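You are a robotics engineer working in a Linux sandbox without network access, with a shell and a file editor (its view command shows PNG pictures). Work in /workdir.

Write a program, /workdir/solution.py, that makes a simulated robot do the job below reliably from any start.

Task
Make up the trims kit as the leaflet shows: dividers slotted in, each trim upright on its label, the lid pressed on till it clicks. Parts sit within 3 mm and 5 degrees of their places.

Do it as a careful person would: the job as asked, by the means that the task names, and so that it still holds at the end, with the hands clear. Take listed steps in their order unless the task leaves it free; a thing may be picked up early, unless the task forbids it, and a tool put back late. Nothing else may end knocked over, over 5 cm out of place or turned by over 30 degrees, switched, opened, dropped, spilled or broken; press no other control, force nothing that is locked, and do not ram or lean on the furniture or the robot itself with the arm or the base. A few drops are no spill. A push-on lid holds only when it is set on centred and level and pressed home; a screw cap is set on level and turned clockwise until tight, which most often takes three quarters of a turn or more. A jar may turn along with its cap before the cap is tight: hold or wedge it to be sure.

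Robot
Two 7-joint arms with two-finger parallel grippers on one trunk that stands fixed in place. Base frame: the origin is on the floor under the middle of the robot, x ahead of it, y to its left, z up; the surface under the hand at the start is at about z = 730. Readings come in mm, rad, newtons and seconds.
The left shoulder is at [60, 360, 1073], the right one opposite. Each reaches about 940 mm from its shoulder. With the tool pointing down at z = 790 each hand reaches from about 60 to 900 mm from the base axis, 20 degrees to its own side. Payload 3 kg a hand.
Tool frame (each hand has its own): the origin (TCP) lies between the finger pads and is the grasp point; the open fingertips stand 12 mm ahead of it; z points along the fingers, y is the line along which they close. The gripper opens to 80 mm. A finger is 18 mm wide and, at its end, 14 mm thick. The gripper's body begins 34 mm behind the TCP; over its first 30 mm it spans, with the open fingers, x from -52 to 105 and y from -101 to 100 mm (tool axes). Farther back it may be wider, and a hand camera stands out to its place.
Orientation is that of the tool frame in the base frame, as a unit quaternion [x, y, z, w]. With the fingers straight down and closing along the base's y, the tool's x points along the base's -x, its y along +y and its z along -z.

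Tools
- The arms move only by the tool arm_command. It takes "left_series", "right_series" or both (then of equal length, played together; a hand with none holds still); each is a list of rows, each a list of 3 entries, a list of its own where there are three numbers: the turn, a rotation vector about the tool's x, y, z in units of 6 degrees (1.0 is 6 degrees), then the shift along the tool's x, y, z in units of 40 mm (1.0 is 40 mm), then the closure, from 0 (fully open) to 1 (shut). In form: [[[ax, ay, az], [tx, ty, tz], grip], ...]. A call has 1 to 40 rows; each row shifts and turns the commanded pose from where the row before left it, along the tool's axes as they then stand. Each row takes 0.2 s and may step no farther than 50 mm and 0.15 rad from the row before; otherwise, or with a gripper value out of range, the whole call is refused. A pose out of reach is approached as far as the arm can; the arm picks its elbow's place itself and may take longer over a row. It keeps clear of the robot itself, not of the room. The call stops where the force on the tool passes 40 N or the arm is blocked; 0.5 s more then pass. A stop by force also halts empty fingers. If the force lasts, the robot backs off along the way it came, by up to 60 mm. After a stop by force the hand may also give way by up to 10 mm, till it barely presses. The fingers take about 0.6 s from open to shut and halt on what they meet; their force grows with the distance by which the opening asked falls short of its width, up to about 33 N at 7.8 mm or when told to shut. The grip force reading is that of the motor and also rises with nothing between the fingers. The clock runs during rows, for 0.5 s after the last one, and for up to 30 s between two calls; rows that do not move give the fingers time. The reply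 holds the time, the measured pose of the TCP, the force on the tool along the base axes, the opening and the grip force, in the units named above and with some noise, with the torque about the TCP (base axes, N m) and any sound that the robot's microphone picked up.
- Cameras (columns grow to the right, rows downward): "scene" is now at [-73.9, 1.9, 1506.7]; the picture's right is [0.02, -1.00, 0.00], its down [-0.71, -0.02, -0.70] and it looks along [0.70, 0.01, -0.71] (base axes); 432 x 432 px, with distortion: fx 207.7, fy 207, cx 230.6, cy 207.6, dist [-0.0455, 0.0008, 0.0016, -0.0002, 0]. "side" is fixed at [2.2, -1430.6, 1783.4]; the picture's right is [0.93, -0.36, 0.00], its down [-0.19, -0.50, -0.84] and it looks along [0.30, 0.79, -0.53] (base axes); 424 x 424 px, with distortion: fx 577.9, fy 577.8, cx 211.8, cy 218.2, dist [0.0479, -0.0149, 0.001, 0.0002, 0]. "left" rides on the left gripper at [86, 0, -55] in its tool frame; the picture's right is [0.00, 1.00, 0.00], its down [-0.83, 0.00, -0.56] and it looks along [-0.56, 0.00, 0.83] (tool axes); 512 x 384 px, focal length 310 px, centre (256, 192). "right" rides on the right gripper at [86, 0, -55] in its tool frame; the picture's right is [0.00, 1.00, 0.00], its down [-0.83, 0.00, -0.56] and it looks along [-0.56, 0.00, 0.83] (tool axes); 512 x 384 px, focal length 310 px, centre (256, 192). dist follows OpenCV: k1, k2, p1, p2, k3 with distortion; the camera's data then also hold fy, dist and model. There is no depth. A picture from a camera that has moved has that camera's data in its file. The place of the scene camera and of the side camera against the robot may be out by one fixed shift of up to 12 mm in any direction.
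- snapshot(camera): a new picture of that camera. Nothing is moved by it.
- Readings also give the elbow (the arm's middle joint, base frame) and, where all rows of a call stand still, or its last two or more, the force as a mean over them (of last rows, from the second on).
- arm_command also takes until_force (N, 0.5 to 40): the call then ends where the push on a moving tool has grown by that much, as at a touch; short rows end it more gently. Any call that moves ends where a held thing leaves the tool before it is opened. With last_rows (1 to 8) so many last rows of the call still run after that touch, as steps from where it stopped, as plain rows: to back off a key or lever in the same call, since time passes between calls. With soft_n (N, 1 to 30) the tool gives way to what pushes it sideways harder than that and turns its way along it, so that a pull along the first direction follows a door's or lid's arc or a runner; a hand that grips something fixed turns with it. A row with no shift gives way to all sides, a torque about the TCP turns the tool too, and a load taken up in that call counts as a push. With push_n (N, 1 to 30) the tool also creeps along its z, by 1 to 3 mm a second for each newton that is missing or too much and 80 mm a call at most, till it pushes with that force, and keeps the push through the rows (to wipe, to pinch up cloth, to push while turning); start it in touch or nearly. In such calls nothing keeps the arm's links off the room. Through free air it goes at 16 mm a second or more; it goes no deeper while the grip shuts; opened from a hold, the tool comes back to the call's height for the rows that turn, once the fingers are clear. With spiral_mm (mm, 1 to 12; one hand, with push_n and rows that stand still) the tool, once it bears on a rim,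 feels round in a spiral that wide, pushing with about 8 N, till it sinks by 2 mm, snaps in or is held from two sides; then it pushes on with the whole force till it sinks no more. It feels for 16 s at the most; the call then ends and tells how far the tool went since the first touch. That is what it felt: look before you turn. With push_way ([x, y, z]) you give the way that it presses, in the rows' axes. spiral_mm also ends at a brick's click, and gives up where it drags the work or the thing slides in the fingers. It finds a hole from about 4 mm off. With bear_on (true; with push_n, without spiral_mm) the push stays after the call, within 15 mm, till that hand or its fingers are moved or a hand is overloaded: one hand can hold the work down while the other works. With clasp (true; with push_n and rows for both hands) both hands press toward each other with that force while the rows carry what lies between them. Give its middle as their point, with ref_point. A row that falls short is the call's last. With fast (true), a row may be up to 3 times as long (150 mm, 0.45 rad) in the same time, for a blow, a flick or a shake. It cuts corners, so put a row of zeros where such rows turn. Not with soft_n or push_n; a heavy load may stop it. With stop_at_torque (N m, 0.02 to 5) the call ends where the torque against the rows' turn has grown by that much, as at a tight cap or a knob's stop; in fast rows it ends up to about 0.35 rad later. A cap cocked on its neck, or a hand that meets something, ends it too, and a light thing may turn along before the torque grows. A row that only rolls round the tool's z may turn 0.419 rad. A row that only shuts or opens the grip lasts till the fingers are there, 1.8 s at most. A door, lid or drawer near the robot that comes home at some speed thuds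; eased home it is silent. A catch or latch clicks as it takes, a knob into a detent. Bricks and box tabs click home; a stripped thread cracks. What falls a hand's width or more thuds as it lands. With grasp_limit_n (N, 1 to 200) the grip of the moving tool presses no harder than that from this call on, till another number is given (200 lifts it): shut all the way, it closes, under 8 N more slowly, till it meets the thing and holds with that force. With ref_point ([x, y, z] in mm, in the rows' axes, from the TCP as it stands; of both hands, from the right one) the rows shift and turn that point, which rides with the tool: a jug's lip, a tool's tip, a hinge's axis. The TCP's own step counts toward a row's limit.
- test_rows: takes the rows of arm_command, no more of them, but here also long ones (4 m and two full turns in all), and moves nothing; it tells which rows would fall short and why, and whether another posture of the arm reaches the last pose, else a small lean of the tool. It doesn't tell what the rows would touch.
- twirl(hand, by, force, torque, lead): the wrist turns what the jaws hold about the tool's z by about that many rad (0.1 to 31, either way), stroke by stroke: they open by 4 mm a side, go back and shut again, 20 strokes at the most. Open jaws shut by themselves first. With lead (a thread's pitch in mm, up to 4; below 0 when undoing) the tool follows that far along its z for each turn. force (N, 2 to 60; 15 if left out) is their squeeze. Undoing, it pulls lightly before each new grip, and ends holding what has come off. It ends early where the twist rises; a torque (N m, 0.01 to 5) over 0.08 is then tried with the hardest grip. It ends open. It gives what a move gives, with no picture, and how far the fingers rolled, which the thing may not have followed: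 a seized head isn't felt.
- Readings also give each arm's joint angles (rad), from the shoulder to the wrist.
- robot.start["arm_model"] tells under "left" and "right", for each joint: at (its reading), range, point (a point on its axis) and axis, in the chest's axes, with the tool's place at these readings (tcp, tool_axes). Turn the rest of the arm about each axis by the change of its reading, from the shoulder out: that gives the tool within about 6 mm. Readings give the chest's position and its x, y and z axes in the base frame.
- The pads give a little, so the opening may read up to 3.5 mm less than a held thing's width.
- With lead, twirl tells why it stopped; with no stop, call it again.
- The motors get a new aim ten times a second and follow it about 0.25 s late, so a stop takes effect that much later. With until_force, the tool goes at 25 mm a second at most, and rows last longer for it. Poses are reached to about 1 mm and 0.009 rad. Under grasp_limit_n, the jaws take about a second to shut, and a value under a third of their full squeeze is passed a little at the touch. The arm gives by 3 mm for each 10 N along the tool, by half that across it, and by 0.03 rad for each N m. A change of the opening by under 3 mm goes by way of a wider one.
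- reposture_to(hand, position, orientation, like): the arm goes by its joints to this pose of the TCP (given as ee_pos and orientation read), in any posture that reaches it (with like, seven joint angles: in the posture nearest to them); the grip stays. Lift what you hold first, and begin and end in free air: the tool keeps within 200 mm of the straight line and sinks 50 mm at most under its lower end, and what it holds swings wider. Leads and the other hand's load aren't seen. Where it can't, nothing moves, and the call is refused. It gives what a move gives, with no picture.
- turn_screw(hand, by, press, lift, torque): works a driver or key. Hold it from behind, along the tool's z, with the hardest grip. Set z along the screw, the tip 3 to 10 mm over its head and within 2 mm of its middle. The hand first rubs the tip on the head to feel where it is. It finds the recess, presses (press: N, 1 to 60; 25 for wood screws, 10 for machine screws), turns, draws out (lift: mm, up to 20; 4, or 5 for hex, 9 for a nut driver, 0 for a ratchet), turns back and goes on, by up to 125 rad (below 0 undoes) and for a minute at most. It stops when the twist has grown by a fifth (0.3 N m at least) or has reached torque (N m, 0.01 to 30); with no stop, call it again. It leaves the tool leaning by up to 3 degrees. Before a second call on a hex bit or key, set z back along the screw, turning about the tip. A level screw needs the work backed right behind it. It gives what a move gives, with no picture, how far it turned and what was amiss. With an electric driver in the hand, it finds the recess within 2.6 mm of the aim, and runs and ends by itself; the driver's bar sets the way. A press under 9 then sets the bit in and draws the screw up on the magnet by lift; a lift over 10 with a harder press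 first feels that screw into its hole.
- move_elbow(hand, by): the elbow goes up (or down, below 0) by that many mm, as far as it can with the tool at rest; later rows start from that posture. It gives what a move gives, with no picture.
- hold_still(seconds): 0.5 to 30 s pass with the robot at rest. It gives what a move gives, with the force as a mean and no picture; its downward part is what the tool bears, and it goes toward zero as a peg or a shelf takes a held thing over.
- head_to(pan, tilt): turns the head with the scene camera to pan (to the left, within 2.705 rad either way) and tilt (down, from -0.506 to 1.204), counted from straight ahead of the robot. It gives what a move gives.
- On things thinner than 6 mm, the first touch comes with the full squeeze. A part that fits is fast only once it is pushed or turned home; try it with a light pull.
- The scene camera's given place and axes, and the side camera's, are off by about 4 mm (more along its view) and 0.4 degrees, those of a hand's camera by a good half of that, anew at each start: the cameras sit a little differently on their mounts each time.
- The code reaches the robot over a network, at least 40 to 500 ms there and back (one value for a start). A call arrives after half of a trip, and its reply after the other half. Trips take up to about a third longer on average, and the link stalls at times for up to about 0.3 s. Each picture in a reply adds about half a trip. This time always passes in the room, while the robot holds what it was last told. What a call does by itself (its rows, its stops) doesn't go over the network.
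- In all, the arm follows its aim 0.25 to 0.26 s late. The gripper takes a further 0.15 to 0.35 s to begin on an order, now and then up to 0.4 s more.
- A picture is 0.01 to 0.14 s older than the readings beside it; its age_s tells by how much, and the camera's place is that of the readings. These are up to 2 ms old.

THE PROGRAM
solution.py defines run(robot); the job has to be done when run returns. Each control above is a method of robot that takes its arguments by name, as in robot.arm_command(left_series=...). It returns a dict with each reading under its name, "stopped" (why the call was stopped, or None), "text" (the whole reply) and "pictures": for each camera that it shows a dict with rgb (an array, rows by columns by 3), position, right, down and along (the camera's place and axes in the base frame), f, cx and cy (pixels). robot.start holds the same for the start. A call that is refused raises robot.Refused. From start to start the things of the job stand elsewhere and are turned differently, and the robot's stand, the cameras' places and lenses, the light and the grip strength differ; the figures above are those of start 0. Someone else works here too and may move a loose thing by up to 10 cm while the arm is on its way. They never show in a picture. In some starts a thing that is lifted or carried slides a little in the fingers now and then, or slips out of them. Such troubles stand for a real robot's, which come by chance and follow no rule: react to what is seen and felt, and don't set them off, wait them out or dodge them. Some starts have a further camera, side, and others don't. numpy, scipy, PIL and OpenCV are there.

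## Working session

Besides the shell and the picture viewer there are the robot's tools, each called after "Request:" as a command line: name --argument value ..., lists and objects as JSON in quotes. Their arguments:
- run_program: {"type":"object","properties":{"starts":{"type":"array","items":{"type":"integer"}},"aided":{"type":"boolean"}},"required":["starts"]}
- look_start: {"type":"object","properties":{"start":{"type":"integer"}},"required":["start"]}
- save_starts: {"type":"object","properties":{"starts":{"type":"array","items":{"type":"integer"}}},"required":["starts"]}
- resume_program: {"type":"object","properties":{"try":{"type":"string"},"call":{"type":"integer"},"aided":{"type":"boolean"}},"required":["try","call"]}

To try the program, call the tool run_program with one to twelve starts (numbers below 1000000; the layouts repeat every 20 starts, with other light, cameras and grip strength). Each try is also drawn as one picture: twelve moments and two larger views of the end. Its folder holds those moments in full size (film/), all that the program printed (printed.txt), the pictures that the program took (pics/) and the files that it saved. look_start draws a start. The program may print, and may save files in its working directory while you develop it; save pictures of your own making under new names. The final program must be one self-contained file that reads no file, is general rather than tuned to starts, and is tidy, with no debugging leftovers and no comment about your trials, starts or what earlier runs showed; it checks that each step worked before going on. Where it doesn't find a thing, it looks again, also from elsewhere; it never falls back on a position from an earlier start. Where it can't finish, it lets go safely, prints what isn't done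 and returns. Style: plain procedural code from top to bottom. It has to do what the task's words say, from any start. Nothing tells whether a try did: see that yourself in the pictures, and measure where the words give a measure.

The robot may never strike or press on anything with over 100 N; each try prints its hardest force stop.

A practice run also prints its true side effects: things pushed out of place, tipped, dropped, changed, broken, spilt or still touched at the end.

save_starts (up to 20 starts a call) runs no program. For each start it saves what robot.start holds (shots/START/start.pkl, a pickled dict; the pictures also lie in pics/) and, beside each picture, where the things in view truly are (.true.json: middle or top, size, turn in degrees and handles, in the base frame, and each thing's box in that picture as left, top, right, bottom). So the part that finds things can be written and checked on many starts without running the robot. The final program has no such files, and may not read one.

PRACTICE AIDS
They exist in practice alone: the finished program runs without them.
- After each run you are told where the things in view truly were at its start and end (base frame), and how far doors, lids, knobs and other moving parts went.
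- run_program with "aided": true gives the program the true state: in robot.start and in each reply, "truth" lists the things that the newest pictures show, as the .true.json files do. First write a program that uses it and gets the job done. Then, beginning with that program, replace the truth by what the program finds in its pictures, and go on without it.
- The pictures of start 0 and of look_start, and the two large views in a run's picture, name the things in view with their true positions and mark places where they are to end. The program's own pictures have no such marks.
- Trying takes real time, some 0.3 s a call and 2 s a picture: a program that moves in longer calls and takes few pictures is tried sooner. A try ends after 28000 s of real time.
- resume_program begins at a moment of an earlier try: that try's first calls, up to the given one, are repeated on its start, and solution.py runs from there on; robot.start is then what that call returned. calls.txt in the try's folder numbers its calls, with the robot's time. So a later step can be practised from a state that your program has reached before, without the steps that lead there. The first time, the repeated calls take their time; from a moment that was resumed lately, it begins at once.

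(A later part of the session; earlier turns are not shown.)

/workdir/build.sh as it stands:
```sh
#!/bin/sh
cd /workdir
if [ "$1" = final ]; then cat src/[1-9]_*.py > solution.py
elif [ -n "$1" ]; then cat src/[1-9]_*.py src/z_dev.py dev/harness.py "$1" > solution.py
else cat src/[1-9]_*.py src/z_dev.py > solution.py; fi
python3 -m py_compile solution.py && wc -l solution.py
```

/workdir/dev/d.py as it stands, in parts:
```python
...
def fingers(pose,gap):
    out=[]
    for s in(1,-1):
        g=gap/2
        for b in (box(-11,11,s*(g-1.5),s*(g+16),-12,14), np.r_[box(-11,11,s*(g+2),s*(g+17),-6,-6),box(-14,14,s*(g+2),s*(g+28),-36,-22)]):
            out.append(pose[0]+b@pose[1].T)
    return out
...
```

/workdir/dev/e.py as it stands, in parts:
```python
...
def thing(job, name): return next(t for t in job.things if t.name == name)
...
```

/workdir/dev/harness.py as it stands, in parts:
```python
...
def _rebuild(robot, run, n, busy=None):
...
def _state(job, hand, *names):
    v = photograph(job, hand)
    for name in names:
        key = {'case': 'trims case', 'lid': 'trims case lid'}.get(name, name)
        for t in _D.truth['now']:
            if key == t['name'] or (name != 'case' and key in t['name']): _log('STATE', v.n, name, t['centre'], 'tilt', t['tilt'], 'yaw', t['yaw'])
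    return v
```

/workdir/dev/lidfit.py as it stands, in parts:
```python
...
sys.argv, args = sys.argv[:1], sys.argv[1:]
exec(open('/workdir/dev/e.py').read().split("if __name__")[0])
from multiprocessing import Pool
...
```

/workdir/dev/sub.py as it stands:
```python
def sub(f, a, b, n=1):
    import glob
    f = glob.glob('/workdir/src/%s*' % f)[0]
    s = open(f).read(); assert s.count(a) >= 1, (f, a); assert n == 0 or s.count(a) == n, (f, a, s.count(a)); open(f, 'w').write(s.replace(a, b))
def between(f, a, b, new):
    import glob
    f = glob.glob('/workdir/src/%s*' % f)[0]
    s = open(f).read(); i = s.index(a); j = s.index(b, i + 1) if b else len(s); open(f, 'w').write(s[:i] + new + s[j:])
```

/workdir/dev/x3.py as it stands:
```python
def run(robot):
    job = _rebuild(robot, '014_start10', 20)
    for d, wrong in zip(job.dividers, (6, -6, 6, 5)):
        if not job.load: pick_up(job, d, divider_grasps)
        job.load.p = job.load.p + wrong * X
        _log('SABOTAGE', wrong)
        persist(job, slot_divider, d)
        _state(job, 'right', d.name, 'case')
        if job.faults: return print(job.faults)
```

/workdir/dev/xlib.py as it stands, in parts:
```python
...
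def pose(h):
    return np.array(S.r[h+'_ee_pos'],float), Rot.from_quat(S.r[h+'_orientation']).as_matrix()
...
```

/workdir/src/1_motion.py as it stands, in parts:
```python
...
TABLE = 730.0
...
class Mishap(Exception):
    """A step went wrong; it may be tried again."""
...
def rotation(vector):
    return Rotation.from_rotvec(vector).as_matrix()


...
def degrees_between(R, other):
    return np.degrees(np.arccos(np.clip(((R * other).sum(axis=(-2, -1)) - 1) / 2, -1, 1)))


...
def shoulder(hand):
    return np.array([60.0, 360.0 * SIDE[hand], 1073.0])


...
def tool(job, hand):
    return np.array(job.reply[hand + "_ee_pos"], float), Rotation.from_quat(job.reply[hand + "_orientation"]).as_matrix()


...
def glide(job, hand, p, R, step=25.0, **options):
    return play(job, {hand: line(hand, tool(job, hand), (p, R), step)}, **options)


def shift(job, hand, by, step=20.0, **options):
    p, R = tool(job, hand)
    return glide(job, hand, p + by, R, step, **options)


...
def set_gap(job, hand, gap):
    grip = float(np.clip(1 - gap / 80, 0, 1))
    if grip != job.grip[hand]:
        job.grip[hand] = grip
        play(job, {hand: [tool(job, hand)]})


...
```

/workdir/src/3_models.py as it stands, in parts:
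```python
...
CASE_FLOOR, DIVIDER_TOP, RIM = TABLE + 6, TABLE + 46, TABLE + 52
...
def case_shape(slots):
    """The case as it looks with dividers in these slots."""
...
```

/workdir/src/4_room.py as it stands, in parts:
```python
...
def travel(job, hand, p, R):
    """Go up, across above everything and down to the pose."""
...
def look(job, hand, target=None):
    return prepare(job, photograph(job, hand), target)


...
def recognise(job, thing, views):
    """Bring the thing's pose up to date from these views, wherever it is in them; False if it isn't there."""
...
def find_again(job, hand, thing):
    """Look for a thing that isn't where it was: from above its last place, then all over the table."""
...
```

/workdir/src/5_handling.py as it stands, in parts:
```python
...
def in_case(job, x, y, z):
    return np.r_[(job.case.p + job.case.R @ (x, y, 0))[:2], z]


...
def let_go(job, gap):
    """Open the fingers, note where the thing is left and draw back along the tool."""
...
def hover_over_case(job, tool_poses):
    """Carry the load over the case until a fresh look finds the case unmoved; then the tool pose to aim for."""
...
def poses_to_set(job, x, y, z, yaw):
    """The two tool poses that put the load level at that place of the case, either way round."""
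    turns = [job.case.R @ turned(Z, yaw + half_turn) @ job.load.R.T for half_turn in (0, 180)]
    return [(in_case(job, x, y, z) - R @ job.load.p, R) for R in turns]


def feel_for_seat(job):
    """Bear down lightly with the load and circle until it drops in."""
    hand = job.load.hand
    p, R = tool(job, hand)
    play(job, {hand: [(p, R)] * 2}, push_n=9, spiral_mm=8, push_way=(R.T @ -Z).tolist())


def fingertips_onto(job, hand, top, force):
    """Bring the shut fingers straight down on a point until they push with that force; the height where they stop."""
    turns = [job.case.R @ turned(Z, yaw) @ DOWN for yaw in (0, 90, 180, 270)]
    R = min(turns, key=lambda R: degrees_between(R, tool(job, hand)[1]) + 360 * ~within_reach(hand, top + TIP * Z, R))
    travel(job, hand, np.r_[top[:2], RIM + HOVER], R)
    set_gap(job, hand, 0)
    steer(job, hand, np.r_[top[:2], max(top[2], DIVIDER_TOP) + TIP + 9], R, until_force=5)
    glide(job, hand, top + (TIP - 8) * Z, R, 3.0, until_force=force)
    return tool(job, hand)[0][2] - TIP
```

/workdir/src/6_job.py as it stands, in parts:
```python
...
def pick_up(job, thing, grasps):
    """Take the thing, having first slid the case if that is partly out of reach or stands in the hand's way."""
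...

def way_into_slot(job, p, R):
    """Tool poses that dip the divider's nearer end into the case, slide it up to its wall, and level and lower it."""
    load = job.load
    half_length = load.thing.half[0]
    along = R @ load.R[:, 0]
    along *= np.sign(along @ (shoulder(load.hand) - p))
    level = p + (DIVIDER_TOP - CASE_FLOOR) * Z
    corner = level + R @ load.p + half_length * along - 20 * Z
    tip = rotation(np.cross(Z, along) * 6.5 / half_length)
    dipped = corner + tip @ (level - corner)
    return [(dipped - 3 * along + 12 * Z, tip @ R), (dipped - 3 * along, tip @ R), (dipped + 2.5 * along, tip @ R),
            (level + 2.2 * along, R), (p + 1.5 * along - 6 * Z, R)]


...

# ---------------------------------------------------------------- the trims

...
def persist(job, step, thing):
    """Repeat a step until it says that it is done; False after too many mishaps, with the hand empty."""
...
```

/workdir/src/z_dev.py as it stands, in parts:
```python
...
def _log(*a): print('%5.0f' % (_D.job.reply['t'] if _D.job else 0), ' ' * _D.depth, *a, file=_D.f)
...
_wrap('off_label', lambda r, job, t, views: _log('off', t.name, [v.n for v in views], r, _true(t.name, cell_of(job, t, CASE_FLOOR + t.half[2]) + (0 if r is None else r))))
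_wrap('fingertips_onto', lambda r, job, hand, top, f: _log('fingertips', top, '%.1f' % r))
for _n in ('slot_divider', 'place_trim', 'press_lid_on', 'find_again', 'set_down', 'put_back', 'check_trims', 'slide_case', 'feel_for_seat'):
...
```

```bash
cd /workdir && cat > /tmp/p3.py <<'EOF'
import sys; sys.path.insert(0, '/workdir/dev')
from sub import *
between('6_', 'def way_into_slot(', '# ---------------------------------------------------------------- the trims', '''def enter_case(job, p, R):
    """Dip the divider's nearer end into the case, slide it up to its wall and level it; then both ends are in.

    An end that meets the rim tells which way the divider sits off in the fingers."""
    load, hand = job.load, job.load.hand
    half_length = load.thing.half[0]
    along = R @ load.R[:, 0]
    along *= np.sign(along @ (shoulder(hand) - p))
    level = p + (RIM - 8 - CASE_FLOOR) * Z
    pivot = np.r_[(level + R @ load.p + half_length * along)[:2], RIM]
    tip = rotation(np.cross(Z, along) * 11 / half_length)
    dipped, push = pivot + tip @ (level - pivot), 1.5 + half_length / 60
    glide(job, hand, dipped - 5 * along + 20 * Z, tip @ R)
    for place, turn, force, off in ((dipped - 5 * along, tip @ R, 3, 4), (dipped + push * along, tip @ R, 12, 4),
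                                    (level + (push - 0.5) * along, R, 3, -4)):
        if not glide(job, hand, place, turn, 3.0, until_force=force):
            load.p = load.p + off * along @ R
            shift(job, hand, 30 * Z, 8.0)
            raise Mishap(f"the {load.thing.name} met the rim")
    return p + (push - 1.1) * along


def slot_divider(job, divider):
    """Lower the divider into its slot by feel. One that sticks part way is pressed down, since it would lift the case."""
    x, yaw = divider.slot
    if not job.load:
        pick_up(job, divider, divider_grasps)
    hand = job.load.hand
    p, R = hover_over_case(job, lambda: poses_to_set(job, x, 0, CASE_FLOOR + 20, yaw))
    p = enter_case(job, p, R)
    glide(job, hand, p - 6 * Z, R, 5.0, until_force=9)
    if tool(job, hand)[0][2] > p[2] + 12:
        feel_for_seat(job)
    proud = tool(job, hand)[0][2] - p[2]
    let_go(job, 12)
    divider.p, divider.home = in_case(job, x, 0, CASE_FLOOR + 20), True
    job.case.shape = case_shape([one.slot for one in job.dividers if one.home])
    if abs(proud) > 1.5:
        press_divider(job, hand, divider)
    return True


def press_divider(job, hand, divider):
    """Press a divider down near both ends and feel whether its top is then at the right height."""
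    x, yaw = divider.slot
    for _ in range(3):
        if not recognise(job, job.case, [look(job, hand)]):
            find_again(job, hand, job.case)
        heights = [fingertips_onto(job, hand, in_case(job, x + along * (yaw == 0), along * (yaw != 0), DIVIDER_TOP), 16, (yaw + 90, yaw - 90))
                   for along in (0.65 * divider.half[0], -0.65 * divider.half[0])]
        shift(job, hand, 45 * Z)
        if np.abs(np.array(heights) - DIVIDER_TOP).max() < 1.5:
            return
    job.faults.append(f"the {divider.name} is not right down in its slot")


''')
sub('5_', 'def fingertips_onto(job, hand, top, force):', 'def fingertips_onto(job, hand, top, force, yaws=(0, 90, 180, 270)):')
sub('5_', 'for yaw in (0, 90, 180, 270)]\n    R = min(turns', 'for yaw in yaws]\n    R = min(turns')
sub('z_', "lambda r, job, hand, top, f:", "lambda r, job, hand, top, *f:")
EOF
python3 /tmp/p3.py; sed -i 's/(6, -6, 6, 5)/(-9, 7, -7, 9)/' dev/x3.py; ./build.sh dev/x3.py
```

```text
1525 solution.py
```

Request:
resume_program --try "014_start10" --call 52 --aided true

```text
start 10: the program ran to its end; ended at 376 s after 138 calls; force stops 0; side effects: none; picture: runs/020_start10/film.png
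truly, at the start (base frame, mm): trims case middle [531.0, 1.0, 756.0], turned -19.0 degrees; long divider middle [558.0, -305.0, 758.0], turned -90.0 degrees; short divider middle [591.0, -245.0, 758.0], turned -90.0 degrees; short divider middle [621.0, -365.0, 758.0], turned -90.0 degrees; short divider middle [651.0, -245.0, 758.0], turned -90.0 degrees; small white spool middle [580.0, 512.0, 749.0], turned -173.0 degrees; small red spool middle [779.0, 395.0, 757.0], turned -101.0 degrees; small blue spool middle [785.0, 327.0, 757.0], turned -16.0 degrees; needle tube middle [471.0, 402.0, 749.0], turned 39.0 degrees; elastic roll middle [749.0, 267.0, 753.0], turned 113.0 degrees; size label roll middle [715.0, -87.0, 745.0], turned 164.0 degrees; orange button pot middle [417.0, 234.0, 748.0], turned 89.0 degrees; press stud tin middle [592.0, 239.0, 752.0], turned -122.0 degrees; trims case lid middle [794.0, -430.0, 749.0], turned -107.0 degrees; small pink spool middle [578.0, 359.0, 757.0], turned -90.0 degrees; purple button pot middle [653.0, 427.0, 756.0], turned -90.0 degrees
truly, at the end (base frame, mm): trims case middle [526.0, -7.0, 756.0], turned -21.0 degrees; long divider middle [526.0, -6.0, 756.0], turned -21.0 degrees; short divider middle [584.0, -28.0, 756.0], turned -110.0 degrees; short divider middle [470.0, 16.0, 756.0], turned -111.0 degrees; short divider middle [526.0, -6.0, 756.0], turned -111.0 degrees; small white spool middle [580.0, 512.0, 749.0], turned -173.0 degrees; small red spool middle [779.0, 395.0, 757.0], turned -101.0 degrees; small blue spool middle [785.0, 327.0, 757.0], turned -16.0 degrees; needle tube middle [471.0, 402.0, 749.0], turned 39.0 degrees; elastic roll middle [749.0, 267.0, 753.0], turned 113.0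 degrees; size label roll middle [715.0, -87.0, 745.0], turned 164.0 degrees; orange button pot middle [417.0, 234.0, 748.0], turned 89.0 degrees; press stud tin middle [592.0, 239.0, 752.0], turned -122.0 degrees; trims case lid middle [794.0, -430.0, 749.0], turned -107.0 degrees; trims kit parts board middle [683.0, -305.0, 740.0], turned -90.0 degrees; small pink spool middle [578.0, 359.0, 757.0], turned -90.0 degrees
the long divider met the rim; trying again
the long divider met the rim; trying again
the short divider met the rim; trying again
the short divider met the rim; trying again
the short divider met the rim; trying again
the short divider met the rim; trying again
the short divider met the rim; trying again
```

```bash
cd /workdir && cat runs/020_start10/log.txt | cut -c1-150 | sed 's/  */ /g' | grep -v -E " plan | see " | head -70
```

```text
 124 SABOTAGE -9
 124 SLOT_DIVIDER long divider cpu 3 wall 2
 127 inhand 1 TRUE [ 8.8 -0. -1. ] tilt 0
 134 stop right [535.5, -0.3, 814.4] [-0.2, -0.2, 1.7] gap 2.7
 139 PRINT the long divider met the rim; trying again
 139 SLOT_DIVIDER long divider cpu 3 wall 22
 140 inhand 2 TRUE [ 5.5 0.3 -0.1] tilt 0
 147 stop right [532.2, -0.1, 812.3] [-0.3, -0.5, 0.2] gap 2.7
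 152 PRINT the long divider met the rim; trying again
 152 SLOT_DIVIDER long divider cpu 3 wall 41
 153 inhand 3 TRUE [ 1.8 0.4 -1. ] tilt 0
 162 stop right [530.4, 2.2, 771.0] [-0.6, -0.1, 0.1] gap 2.7
 166 let go [530.4 2.2 771. ] gap 2.7 -> 12.0
 170 STATE 4 long divider [531.0, 2.0, 756.0] tilt 0 yaw -19.0
 170 STATE 4 case [530.0, 2.0, 756.0] tilt 0 yaw -19.0
 188 held short divider 2.0 [-13.1 -0. 15.2] pitch 0.2
 188 SABOTAGE 7
 188 SLOT_DIVIDER short divider cpu 4 wall 82
 193 inhand 6 TRUE [-6.9 -0.1 3.1] tilt 3
 200 stop right [468.2, 11.1, 814.1] [0.0, -0.6, 0.2] gap 2.0
 205 PRINT the short divider met the rim; trying again
 205 SLOT_DIVIDER short divider cpu 4 wall 105
 206 inhand 7 TRUE [-2.2 -0.1 3.2] tilt 2
 215 stop right [468.2, 11.5, 773.5] [-1.2, -1.2, 0.3] gap 2.0
 218 let go [468.2 11.5 773.5] gap 2.0 -> 12.0
 235 stop right [486.5, 63.6, 788.3] [-0.5, -1.2, 1.4] gap 0.0
 238 fingertips [486.4 63.2 776. ] 775.8
 246 stop right [458.0, -16.4, 788.5] [-0.8, -0.5, 1.1] gap 0.0
 248 fingertips [457.7 -16.3 776. ] 776.0
 250 STATE 9 short divider [591.0, -245.0, 758.0] tilt 0 yaw -90.0
 250 STATE 9 short divider [473.0, 24.0, 756.0] tilt 0 yaw -110.0
 250 STATE 9 short divider [651.0, -245.0, 758.0] tilt 0 yaw -90.0
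 250 STATE 9 case [529.0, 3.0, 756.0] tilt 0 yaw -20.0
 269 held short divider 2.4 [-12.8 -0. 14.9] pitch -0.0
 269 SABOTAGE -7
 269 SLOT_DIVIDER short divider cpu 5 wall 171
 274 inhand 11 TRUE [ 6.6 -0.1 -0.1] tilt 0
 276 stop right [522.5, -15.8, 821.6] [-0.1, 0.4, 0.2] gap 2.4
 280 PRINT the short divider met the rim; trying again
 280 SLOT_DIVIDER short divider cpu 6 wall 184
 282 inhand 12 TRUE [ 2.9 -0.1 -0.5] tilt 0
 291 stop right [523.0, -13.6, 770.7] [0.7, -0.1, 0.9] gap 2.4
 294 let go [523. -13.6 770.7] gap 2.4 -> 12.0
 299 STATE 13 short divider [591.0, -245.0, 758.0] tilt 0 yaw -90.0
 299 STATE 13 short divider [471.0, 19.0, 756.0] tilt 0 yaw -110.0
 299 STATE 13 short divider [527.0, -2.0, 756.0] tilt 0 yaw -110.0
 299 STATE 13 case [527.0, -2.0, 756.0] tilt 0 yaw -20.0
 316 held short divider 2.2 [-12.6 0. 15.1] pitch 0.2
 316 SABOTAGE 9
 316 SLOT_DIVIDER short divider cpu 6 wall 222
 320 inhand 15 TRUE [-8.4 0.6 0.8] tilt 0
 328 stop right [583.0, -31.7, 812.6] [0.6, -0.7, 0.8] gap 2.2
 332 PRINT the short divider met the rim; trying again
 332 SLOT_DIVIDER short divider cpu 7 wall 241
 333 inhand 16 TRUE [-4.9 -0.1 0.7] tilt 0
 340 stop right [581.4, -33.7, 811.9] [0.3, -0.1, 0.1] gap 2.2
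 345 PRINT the short divider met the rim; trying again
 345 SLOT_DIVIDER short divider cpu 7 wall 257
 346 inhand 17 TRUE [-1. -0.1 -0. ] tilt 0
 353 stop right [579.6, -36.9, 810.0] [0.2, -1.0, -0.3] gap 2.2
 358 PRINT the short divider met the rim; trying again
 358 SLOT_DIVIDER short divider cpu 8 wall 275
 359 inhand 18 TRUE [3.1 0.2 0.7] tilt 0
 368 stop right [579.2, -39.8, 771.1] [0.6, 0.2, 0.0] gap 2.6
 371 let go [579.2 -39.8 771.1] gap 2.6 -> 12.0
 376 STATE 19 short divider [584.0, -28.0, 756.0] tilt 0 yaw -110.0
 376 STATE 19 short divider [470.0, 16.0, 756.0] tilt 0 yaw -111.0
 376 STATE 19 short divider [526.0, -6.0, 756.0] tilt 0 yaw -111.0
 376 STATE 19 case [526.0, -7.0, 756.0] tilt 0 yaw -21.0
```

```bash
cd /workdir && cat >> dev/harness.py <<'EOF'
def _drop(job):
    L, job.load = job.load, None
    set_gap(job, L.hand, 70)
    here = tool(job, L.hand)[0]
    shift(job, L.hand, 30 * Z)
    set_gap(job, L.hand, 0)
    L.thing.p, L.thing.lost = np.r_[here[:2] + (20, -25), TABLE + L.thing.half[2]], True
EOF
cat > dev/x4.py <<'EOF'
def run(robot):
    job = _rebuild(robot, '014_start4', 19)
    lid = job.lid
    def take(job, lid):
        pick_up(job, lid, lid_grasps); return True
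    persist(job, take, lid)
    for x, y, turn in ((10, 8, 5), (135, 0, 0), (60, 40, 30), (0, 78, 0), (120, 75, 40), (-20, 105, -15)):
        hand = job.load.hand
        R0 = tool(job, hand)[1]
        p, R = min(poses_to_set(job, x, y, RIM + 30, turn), key=lambda pose: degrees_between(pose[1], R0))
        travel(job, hand, p, R)
        _log('DROP', x, y, turn)
        _drop(job)
        if not persist(job, take, lid): return
        _state(job, job.load.hand, 'lid', 'case')
        hover_over_case(job, lambda: poses_to_set(job, 0, 0, RIM + 8, 0))
    job.load.p = job.load.p + 4 * X
    persist(job, press_lid_on, lid)
EOF
./build.sh dev/x4.py
```

```text
1541 solution.py
```

Request:
resume_program --try "014_start4" --call 42 --aided true

```text
start 4: the program ran to its end; ended at 372 s after 151 calls; force stops 1, the hardest at 40 N; side effects: none; picture: runs/021_start4/film.png
truly, at the start (base frame, mm): trims case middle [481.0, -253.0, 756.0], turned 4.0 degrees; long divider middle [558.0, -505.0, 758.0], turned -90.0 degrees; short divider middle [591.0, -445.0, 758.0], turned -90.0 degrees; short divider middle [621.0, -565.0, 758.0], turned -90.0 degrees; short divider middle [651.0, -445.0, 758.0], turned -90.0 degrees; small white spool middle [746.0, 14.0, 757.0], turned -90.0 degrees; small red spool middle [788.0, 18.0, 757.0], turned -179.0 degrees; small blue spool middle [725.0, 188.0, 757.0], turned -105.0 degrees; needle tube middle [653.0, 46.0, 757.0], turned -11.0 degrees; elastic roll middle [493.0, -108.0, 745.0], turned 132.0 degrees; size label roll middle [464.0, 33.0, 745.0], turned -121.0 degrees; orange button pot middle [481.0, 165.0, 748.0], turned 110.0 degrees; press stud tin middle [507.0, 300.0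, 744.0], turned 132.0 degrees; trims case lid middle [751.0, -505.0, 752.0], turned -90.0 degrees; small pink spool middle [578.0, 159.0, 757.0], turned -90.0 degrees; trims kit parts board middle [683.0, -505.0, 740.0], turned -90.0 degrees
truly, at the end (base frame, mm): trims case middle [486.0, -256.0, 756.0], turned 4.0 degrees; long divider middle [558.0, -505.0, 758.0], turned -90.0 degrees; short divider middle [591.0, -445.0, 758.0], turned -90.0 degrees; short divider middle [621.0, -565.0, 758.0], turned -90.0 degrees; short divider middle [651.0, -445.0, 758.0], turned -90.0 degrees; small white spool middle [746.0, 14.0, 757.0], turned -90.0 degrees; small red spool middle [788.0, 18.0, 757.0], turned -179.0 degrees; small blue spool middle [725.0, 188.0, 757.0], turned -105.0 degrees; needle tube middle [653.0, 46.0, 757.0], turned -11.0 degrees; elastic roll middle [493.0, -108.0, 745.0], turned 132.0 degrees; size label roll middle [464.0, 33.0, 745.0], turned -121.0 degrees; orange button pot middle [481.0, 165.0, 748.0], turned 110.0 degrees; press stud tin middle [507.0, 300.0, 744.0], turned 132.0 degrees; trims case lid middle [486.0, -256.0, 789.0], turned -176.0 degrees; trims kit parts board middle [683.0, -505.0, 740.0], turned -90.0 degrees; purple button pot middle [653.0, 227.0, 756.0], turned -90.0 degrees
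```

```bash
cd /workdir && cat runs/021_start4/log.txt | sed 's/  */ /g; s/\[.e0[^]]*\]//' | cut -c1-150 | grep -v -E "STATE|FIND_AGAIN|see case.*True" | head -80
```

```text
 102 plan 390 ('right', array([ 750.8, -504.3, 763.5]), 'lean 0 gap 32 cost 0', False)
 109 see lid [1] True [ 751.8 -506.6 754. ] tilt 3 yaw 90.0  ERR [ 0.8 -1.6 2. ] tilt 0 yaw -90.0
 109 plan 390 ('right', array([ 751.2, -506.6, 765.5]), 'lean 3 gap 32 cost 0', False)
 123 held lid 16.1 [ 0.7 0. 12. ] pitch -0.4
 128 DROP 10 8 5
 136 see lid [2] True [ 490.7 -240.1 796.3] tilt 2 yaw 8.0  ERR [-1.3 -0.1 0.3] tilt 4 yaw -172.0
 136 plan 390 ('right', array([ 490.9, -239.6, 807.8]), 'lean 2 gap 32 cost 0', False)
 144 see lid [3] True [ 490.3 -239.8 796.3] tilt 2 yaw 7.9  ERR [-1.7 0.2 0.3] tilt 4 yaw -172.0
 144 plan 390 ('right', array([ 490.5, -239.3, 807.8]), 'lean 2 gap 32 cost 0', False)
 154 held lid 15.9 [ 0.4 -0. 11.7] pitch -0.1
 156 inhand 5 TRUE [-1.3 0.2 1.1] tilt 1
 159 DROP 135 0 0
 167 see lid [6] True [ 637.5 -235.8 771.4] tilt 10 yaw 174.4  ERR [ 4.5 8.2 -9.6] tilt 17 yaw 180.0
 167 plan 390 ('right', array([ 639.6, -236.2, 782.8]), 'lean 10 gap 32 cost 0', False)
 175 see lid [7] True [ 630.1 -243.4 785.2] tilt 17 yaw 179.5  ERR [-2.9 0.6 4.2] tilt 17 yaw 180.0
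 175 plan 390 ('right', array([ 633.3, -243. , 796.2]), 'lean 17 gap 32 cost 0', False)
 181 see lid [8] True [ 630.7 -243.8 785.2] tilt 17 yaw 179.4  ERR [-2.3 0.2 4.2] tilt 17 yaw 180.0
 181 plan 390 ('right', array([ 634. , -243.5, 796.2]), 'lean 17 gap 32 cost 0', False)
 194 held lid 15.5 [ 0.1 0. 11.2] pitch -0.4
 198 inhand 10 TRUE [-2.9 -0.2 3.4] tilt 0
 202 DROP 60 40 30
 209 see lid [11] True [ 541.4 -205.7 795.2] tilt 5 yaw -146.0  ERR [-0.6 -1.7 1.2] tilt 6 yaw -146.0
 209 plan 390 ('right', array([ 541.9, -204.9, 806.6]), 'lean 5 gap 32 cost 0', False)
 216 see lid [12] True [ 540.1 -205.4 796.7] tilt 6 yaw -145.9  ERR [-1.9 -1.4 2.7] tilt 6 yaw -146.0
 216 plan 390 ('right', array([ 540.6, -204.4, 808.1]), 'lean 6 gap 32 cost 0', False)
 226 held lid 15.9 [ 0.3 0. 11.6] pitch 0.1
 229 inhand 14 TRUE [-2. 0.4 1.9] tilt 1
 232 DROP 0 78 0
 240 see lid [15] True [ 477.5 -164. 785.7] tilt 10 yaw 3.7  ERR [-0.5 3. -3.3] tilt 12 yaw -175.0
 240 plan 390 ('right', array([ 477.3, -162. , 797. ]), 'lean 10 gap 32 cost 0', False)
 248 see lid [16] True [ 475.6 -167.2 791.9] tilt 12 yaw 4.6  ERR [-2.4 -0.2 2.9] tilt 12 yaw -175.0
 248 plan 390 ('right', array([ 475.8, -164.8, 803.1]), 'lean 12 gap 32 cost 0', False)
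 262 held lid 15.9 [ 0.4 0. 11.9] pitch -0.2
 265 inhand 18 TRUE [-2.3 -0.3 2.1] tilt 1
 269 DROP 120 75 40
 277 see lid [19] True [ 601.4 -156.5 783.4] tilt 18 yaw 40.8  ERR [-2.6 -1.5 0.4] tilt 16 yaw -140.0
 277 plan 390 ('right', array([ 602.7, -153.2, 794.4]), 'lean 18 gap 32 cost 0', False)
 284 see lid [20] True [ 602.9 -155.5 787.1] tilt 16 yaw 40.1  ERR [-1.1 -0.5 4.1] tilt 16 yaw -140.0
 284 plan 390 ('right', array([ 603.3, -152.3, 798.1]), 'lean 16 gap 32 cost 0', False)
 299 held lid 15.7 [-0.6 0. 11.5] pitch -0.0
 303 inhand 22 TRUE [-2.2 -0.2 4.1] tilt 0
 306 DROP -20 105 -15
 315 see lid [23] True [ 452.4 -142.6 780.6] tilt 20 yaw -1.3  ERR [-0.6 -0.6 -1.4] tilt 17 yaw 171.0
 315 plan 390 ('right', array([ 452.7, -138.7, 791.4]), 'lean 20 gap 32 cost 0', False)
 323 see lid [24] True [ 453.2 -142.1 781.9] tilt 16 yaw -8.5  ERR [ 0.2 -0.1 -0.1] tilt 17 yaw 171.0
 323 plan 390 ('right', array([ 452.8, -139.1, 793. ]), 'lean 16 gap 32 cost 0', False)
 335 held lid 15.9 [ 0.4 0. 11.2] pitch 0.0
 340 inhand 26 TRUE [0.6 0.7 0.1] tilt 1
 340 PRESS_LID_ON lid cpu 36 wall 333
 342 inhand 27 TRUE [-3.3 -0.4 -0.5] tilt 1
 345 stop right [485.1, -252.5, 803.8] [0.1, -0.6, -1.6] gap 15.9
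 347 FEEL_FOR_SEAT cpu 36 wall 344
 347 REPLY ['the right tool went since the first touch: [2.0, -3.6, -3.1]']
 365 REPLY ['heard: snap', 'stopped in row 10 (right hand): the force on the tool passed its limit at 40 N (the readings are from after the stop); the
 365 stop right [487.6, -255.8, 798.1] [-1.6, 0.2, 1.9] gap 15.8
 368 let go [ 487.6 -255.8 798.1] gap 15.8 -> 40.0
```

```bash
cd /workdir; ls; wc -l src/*; cat build.sh
```

```text
__pycache__
build.sh
dev
mont.py
pics
runs
shots
solution.py
src
start0
tools_list.py
v
  164 src/1_motion.py
  160 src/2_vision.py
  266 src/3_models.py
  248 src/4_room.py
  165 src/5_handling.py
  402 src/6_job.py
   81 src/z_dev.py
 1486 total
#!/bin/sh
cd /workdir
if [ "$1" = final ]; then cat src/[1-9]_*.py > solution.py
elif [ -n "$1" ]; then cat src/[1-9]_*.py src/z_dev.py dev/harness.py "$1" > solution.py
else cat src/[1-9]_*.py src/z_dev.py > solution.py; fi
python3 -m py_compile solution.py && wc -l solution.py
```

```bash
cd /workdir; cat src/1_motion.py
```

```text
"""Make up the trims kit: slot the dividers in, stand each trim on its label and press the lid on."""
from contextlib import suppress
from types import SimpleNamespace

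import cv2
import numpy as np
from scipy.optimize import least_squares
from scipy.spatial.transform import Rotation

cv2.setNumThreads(1)

# Lengths are in mm. A pose is a place and a 3 x 3 rotation, in the base frame unless said otherwise.
X, Y, Z = np.eye(3)
CHANCE = np.random.default_rng(0)
TABLE = 730.0
HANDS = ("left", "right")
SIDE = {"left": 1, "right": -1}
TIP = 12.5
DOWN = np.diag([-1.0, 1.0, -1.0])
PARKED = {hand: np.array([420.0, 520.0 * SIDE[hand], 970.0]) for hand in HANDS}
PARKED_JOINTS = [-0.42, -0.3, 0.0, 2.6, 0.0, 0.85, -0.42]
CAMERA_PLACE = np.array([86.0, 0.0, -55.0])
CAMERA_AXES = np.array([[0, 1, 0], [-0.8262, 0, -0.5634], [-0.5634, 0, 0.8262]])


class Mishap(Exception):
    """A step went wrong; it may be tried again."""


# ---------------------------------------------------------------- moving the arms

def rotation(vector):
    return Rotation.from_rotvec(vector).as_matrix()


def rotvec(R):
    return Rotation.from_matrix(R).as_rotvec()


def turned(axis, degrees):
    return rotation(np.multiply.outer(np.radians(degrees), axis))


def degrees_between(R, other):
    return np.degrees(np.arccos(np.clip(((R * other).sum(axis=(-2, -1)) - 1) / 2, -1, 1)))


def attitude(yaw, lean=(0.0, 0.0)):
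    """The tool pointing down, turned about the vertical and then leant about a level axis; in radians."""
    return rotation([lean[0], lean[1], 0]) @ rotation(yaw * Z) @ DOWN


def yaw_and_lean(R):
    up = -R[..., 2]
    lean = np.cross(Z, up) / np.sinc(np.arccos(up[..., 2:].clip(-1, 1)) / np.pi)
    flat = rotation(-lean) @ R @ DOWN
    return np.arctan2(flat[..., 1, 0], flat[..., 0, 0]), lean[..., :2]


def shoulder(hand):
    return np.array([60.0, 360.0 * SIDE[hand], 1073.0])


def easy_yaw(hand, p):
    """The yaw that leaves the wrist in the middle of its travel."""
    out = p - shoulder(hand)
    return np.arctan2(out[..., 1], out[..., 0]) - SIDE[hand] * np.pi / 4


def twist(hand, p, R):
    return (yaw_and_lean(R)[0] - easy_yaw(hand, p) + np.pi) % (2 * np.pi) - np.pi


def within_reach(hand, p, R, spare=0.0):
    back = shoulder(hand) - p + 207 * R[..., 2]
    along = (back * R[..., 2]).sum(axis=-1)
    stretch = np.hypot(np.sqrt((back ** 2).sum(axis=-1) - along ** 2) - 88, along)
    return (stretch < 706 - spare) & (stretch > 240) & (np.abs(twist(hand, p, R)) < np.radians(146))


def tool(job, hand):
    return np.array(job.reply[hand + "_ee_pos"], float), Rotation.from_quat(job.reply[hand + "_orientation"]).as_matrix()


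def gap_of(job, hand):
    return job.reply[hand + "_finger_gap"]


def line(hand, start, goal, step=35.0, turn=0.135):
    """Poses along a straight line, easing in and out, that turn the wrist the way that it has room to go."""
    (yaw0, lean0), (yaw1, lean1) = ((easy_yaw(hand, p) + twist(hand, p, R), yaw_and_lean(R)[1]) for p, R in (start, goal))
    shift = goal[0] - start[0]
    count = int(max(np.linalg.norm(shift) / step, np.hypot(yaw1 - yaw0, 1.1 * np.linalg.norm(lean1 - lean0)) / turn)) + 1
    shares = np.r_[0.4, np.ones(count), 0.5, 0.15] if count > 2 else np.ones(count)
    return [(start[0] + s * shift, attitude(yaw0 + s * (yaw1 - yaw0), lean0 + s * (lean1 - lean0)))
            for s in np.cumsum(shares) / shares.sum()]


def rows_for(job, hand, poses):
    return [[(np.degrees(rotvec(R0.T @ R1)) / 6).tolist(), (R0.T @ (p1 - p0) / 40).tolist(), job.grip[hand]]
            for (p0, R0), (p1, R1) in zip([tool(job, hand)] + poses, poses)]


def play(job, paths, **options):
    """Run each hand along its poses. False if the options' feeling for a touch ended the move."""
    series = {hand: rows_for(job, hand, poses) for hand, poses in paths.items()}
    count = max(len(rows) for rows in series.values())
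    for hand, rows in series.items():
        rows += [[[0, 0, 0], [0, 0, 0], job.grip[hand]]] * (count - len(rows))
    for first in range(0, count, 40):
        job.reply = job.robot.arm_command(**{hand + "_series": rows[first:first + 40] for hand, rows in series.items()}, **options)
        job.clicked |= any(word in job.reply["text"].partition("heard")[2] for word in ("snap", "click"))
        check_load(job)
        if job.reply["stopped"] and options:
            return False
        if job.reply["stopped"]:
            raise Mishap(job.reply["stopped"])
    return True


def check_load(job):
    """Notice when the fingers have lost what they held; it is then looked for a little way back along the carry."""
    load = job.load
    if load and gap_of(job, load.hand) < 0.5 * load.width:
        job.load = None
        here = tool(job, load.hand)[0]
        back = (load.plan.p - here)[:2]
        load.thing.p = np.r_[here[:2] + back * 80 / max(80, np.linalg.norm(back)), TABLE + load.thing.half[2]]
        load.thing.lost = True
        raise Mishap(f"the {load.thing.name} slipped out of the fingers")


def glide(job, hand, p, R, step=25.0, **options):
    return play(job, {hand: line(hand, tool(job, hand), (p, R), step)}, **options)


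def shift(job, hand, by, step=20.0, **options):
    p, R = tool(job, hand)
    return glide(job, hand, p + by, R, step, **options)


def steer(job, hand, p, R, **options):
    """Go to a near pose and take out what the arm is then still off by."""
    for _ in range(4):
        here = tool(job, hand)
        if np.linalg.norm(p - here[0]) < 0.45 and degrees_between(R, here[1]) < 0.25:
            break
        if not glide(job, hand, p, R, 5.0 if options else 15.0, **options):
            return False
    return True


def set_gap(job, hand, gap):
    grip = float(np.clip(1 - gap / 80, 0, 1))
    if grip != job.grip[hand]:
        job.grip[hand] = grip
        play(job, {hand: [tool(job, hand)]})


def arm_can(job, hand, poses):
    """Ask the robot whether the hand can go through these poses from where it is."""
    take_turn(job, hand)
    path = [step for a, b in zip([tool(job, hand)] + poses, poses) for step in line(hand, a, b, 400.0, 1.2)]
    return "fall short" not in job.robot.test_rows(**{hand + "_series": rows_for(job, hand, path)})["text"]
```

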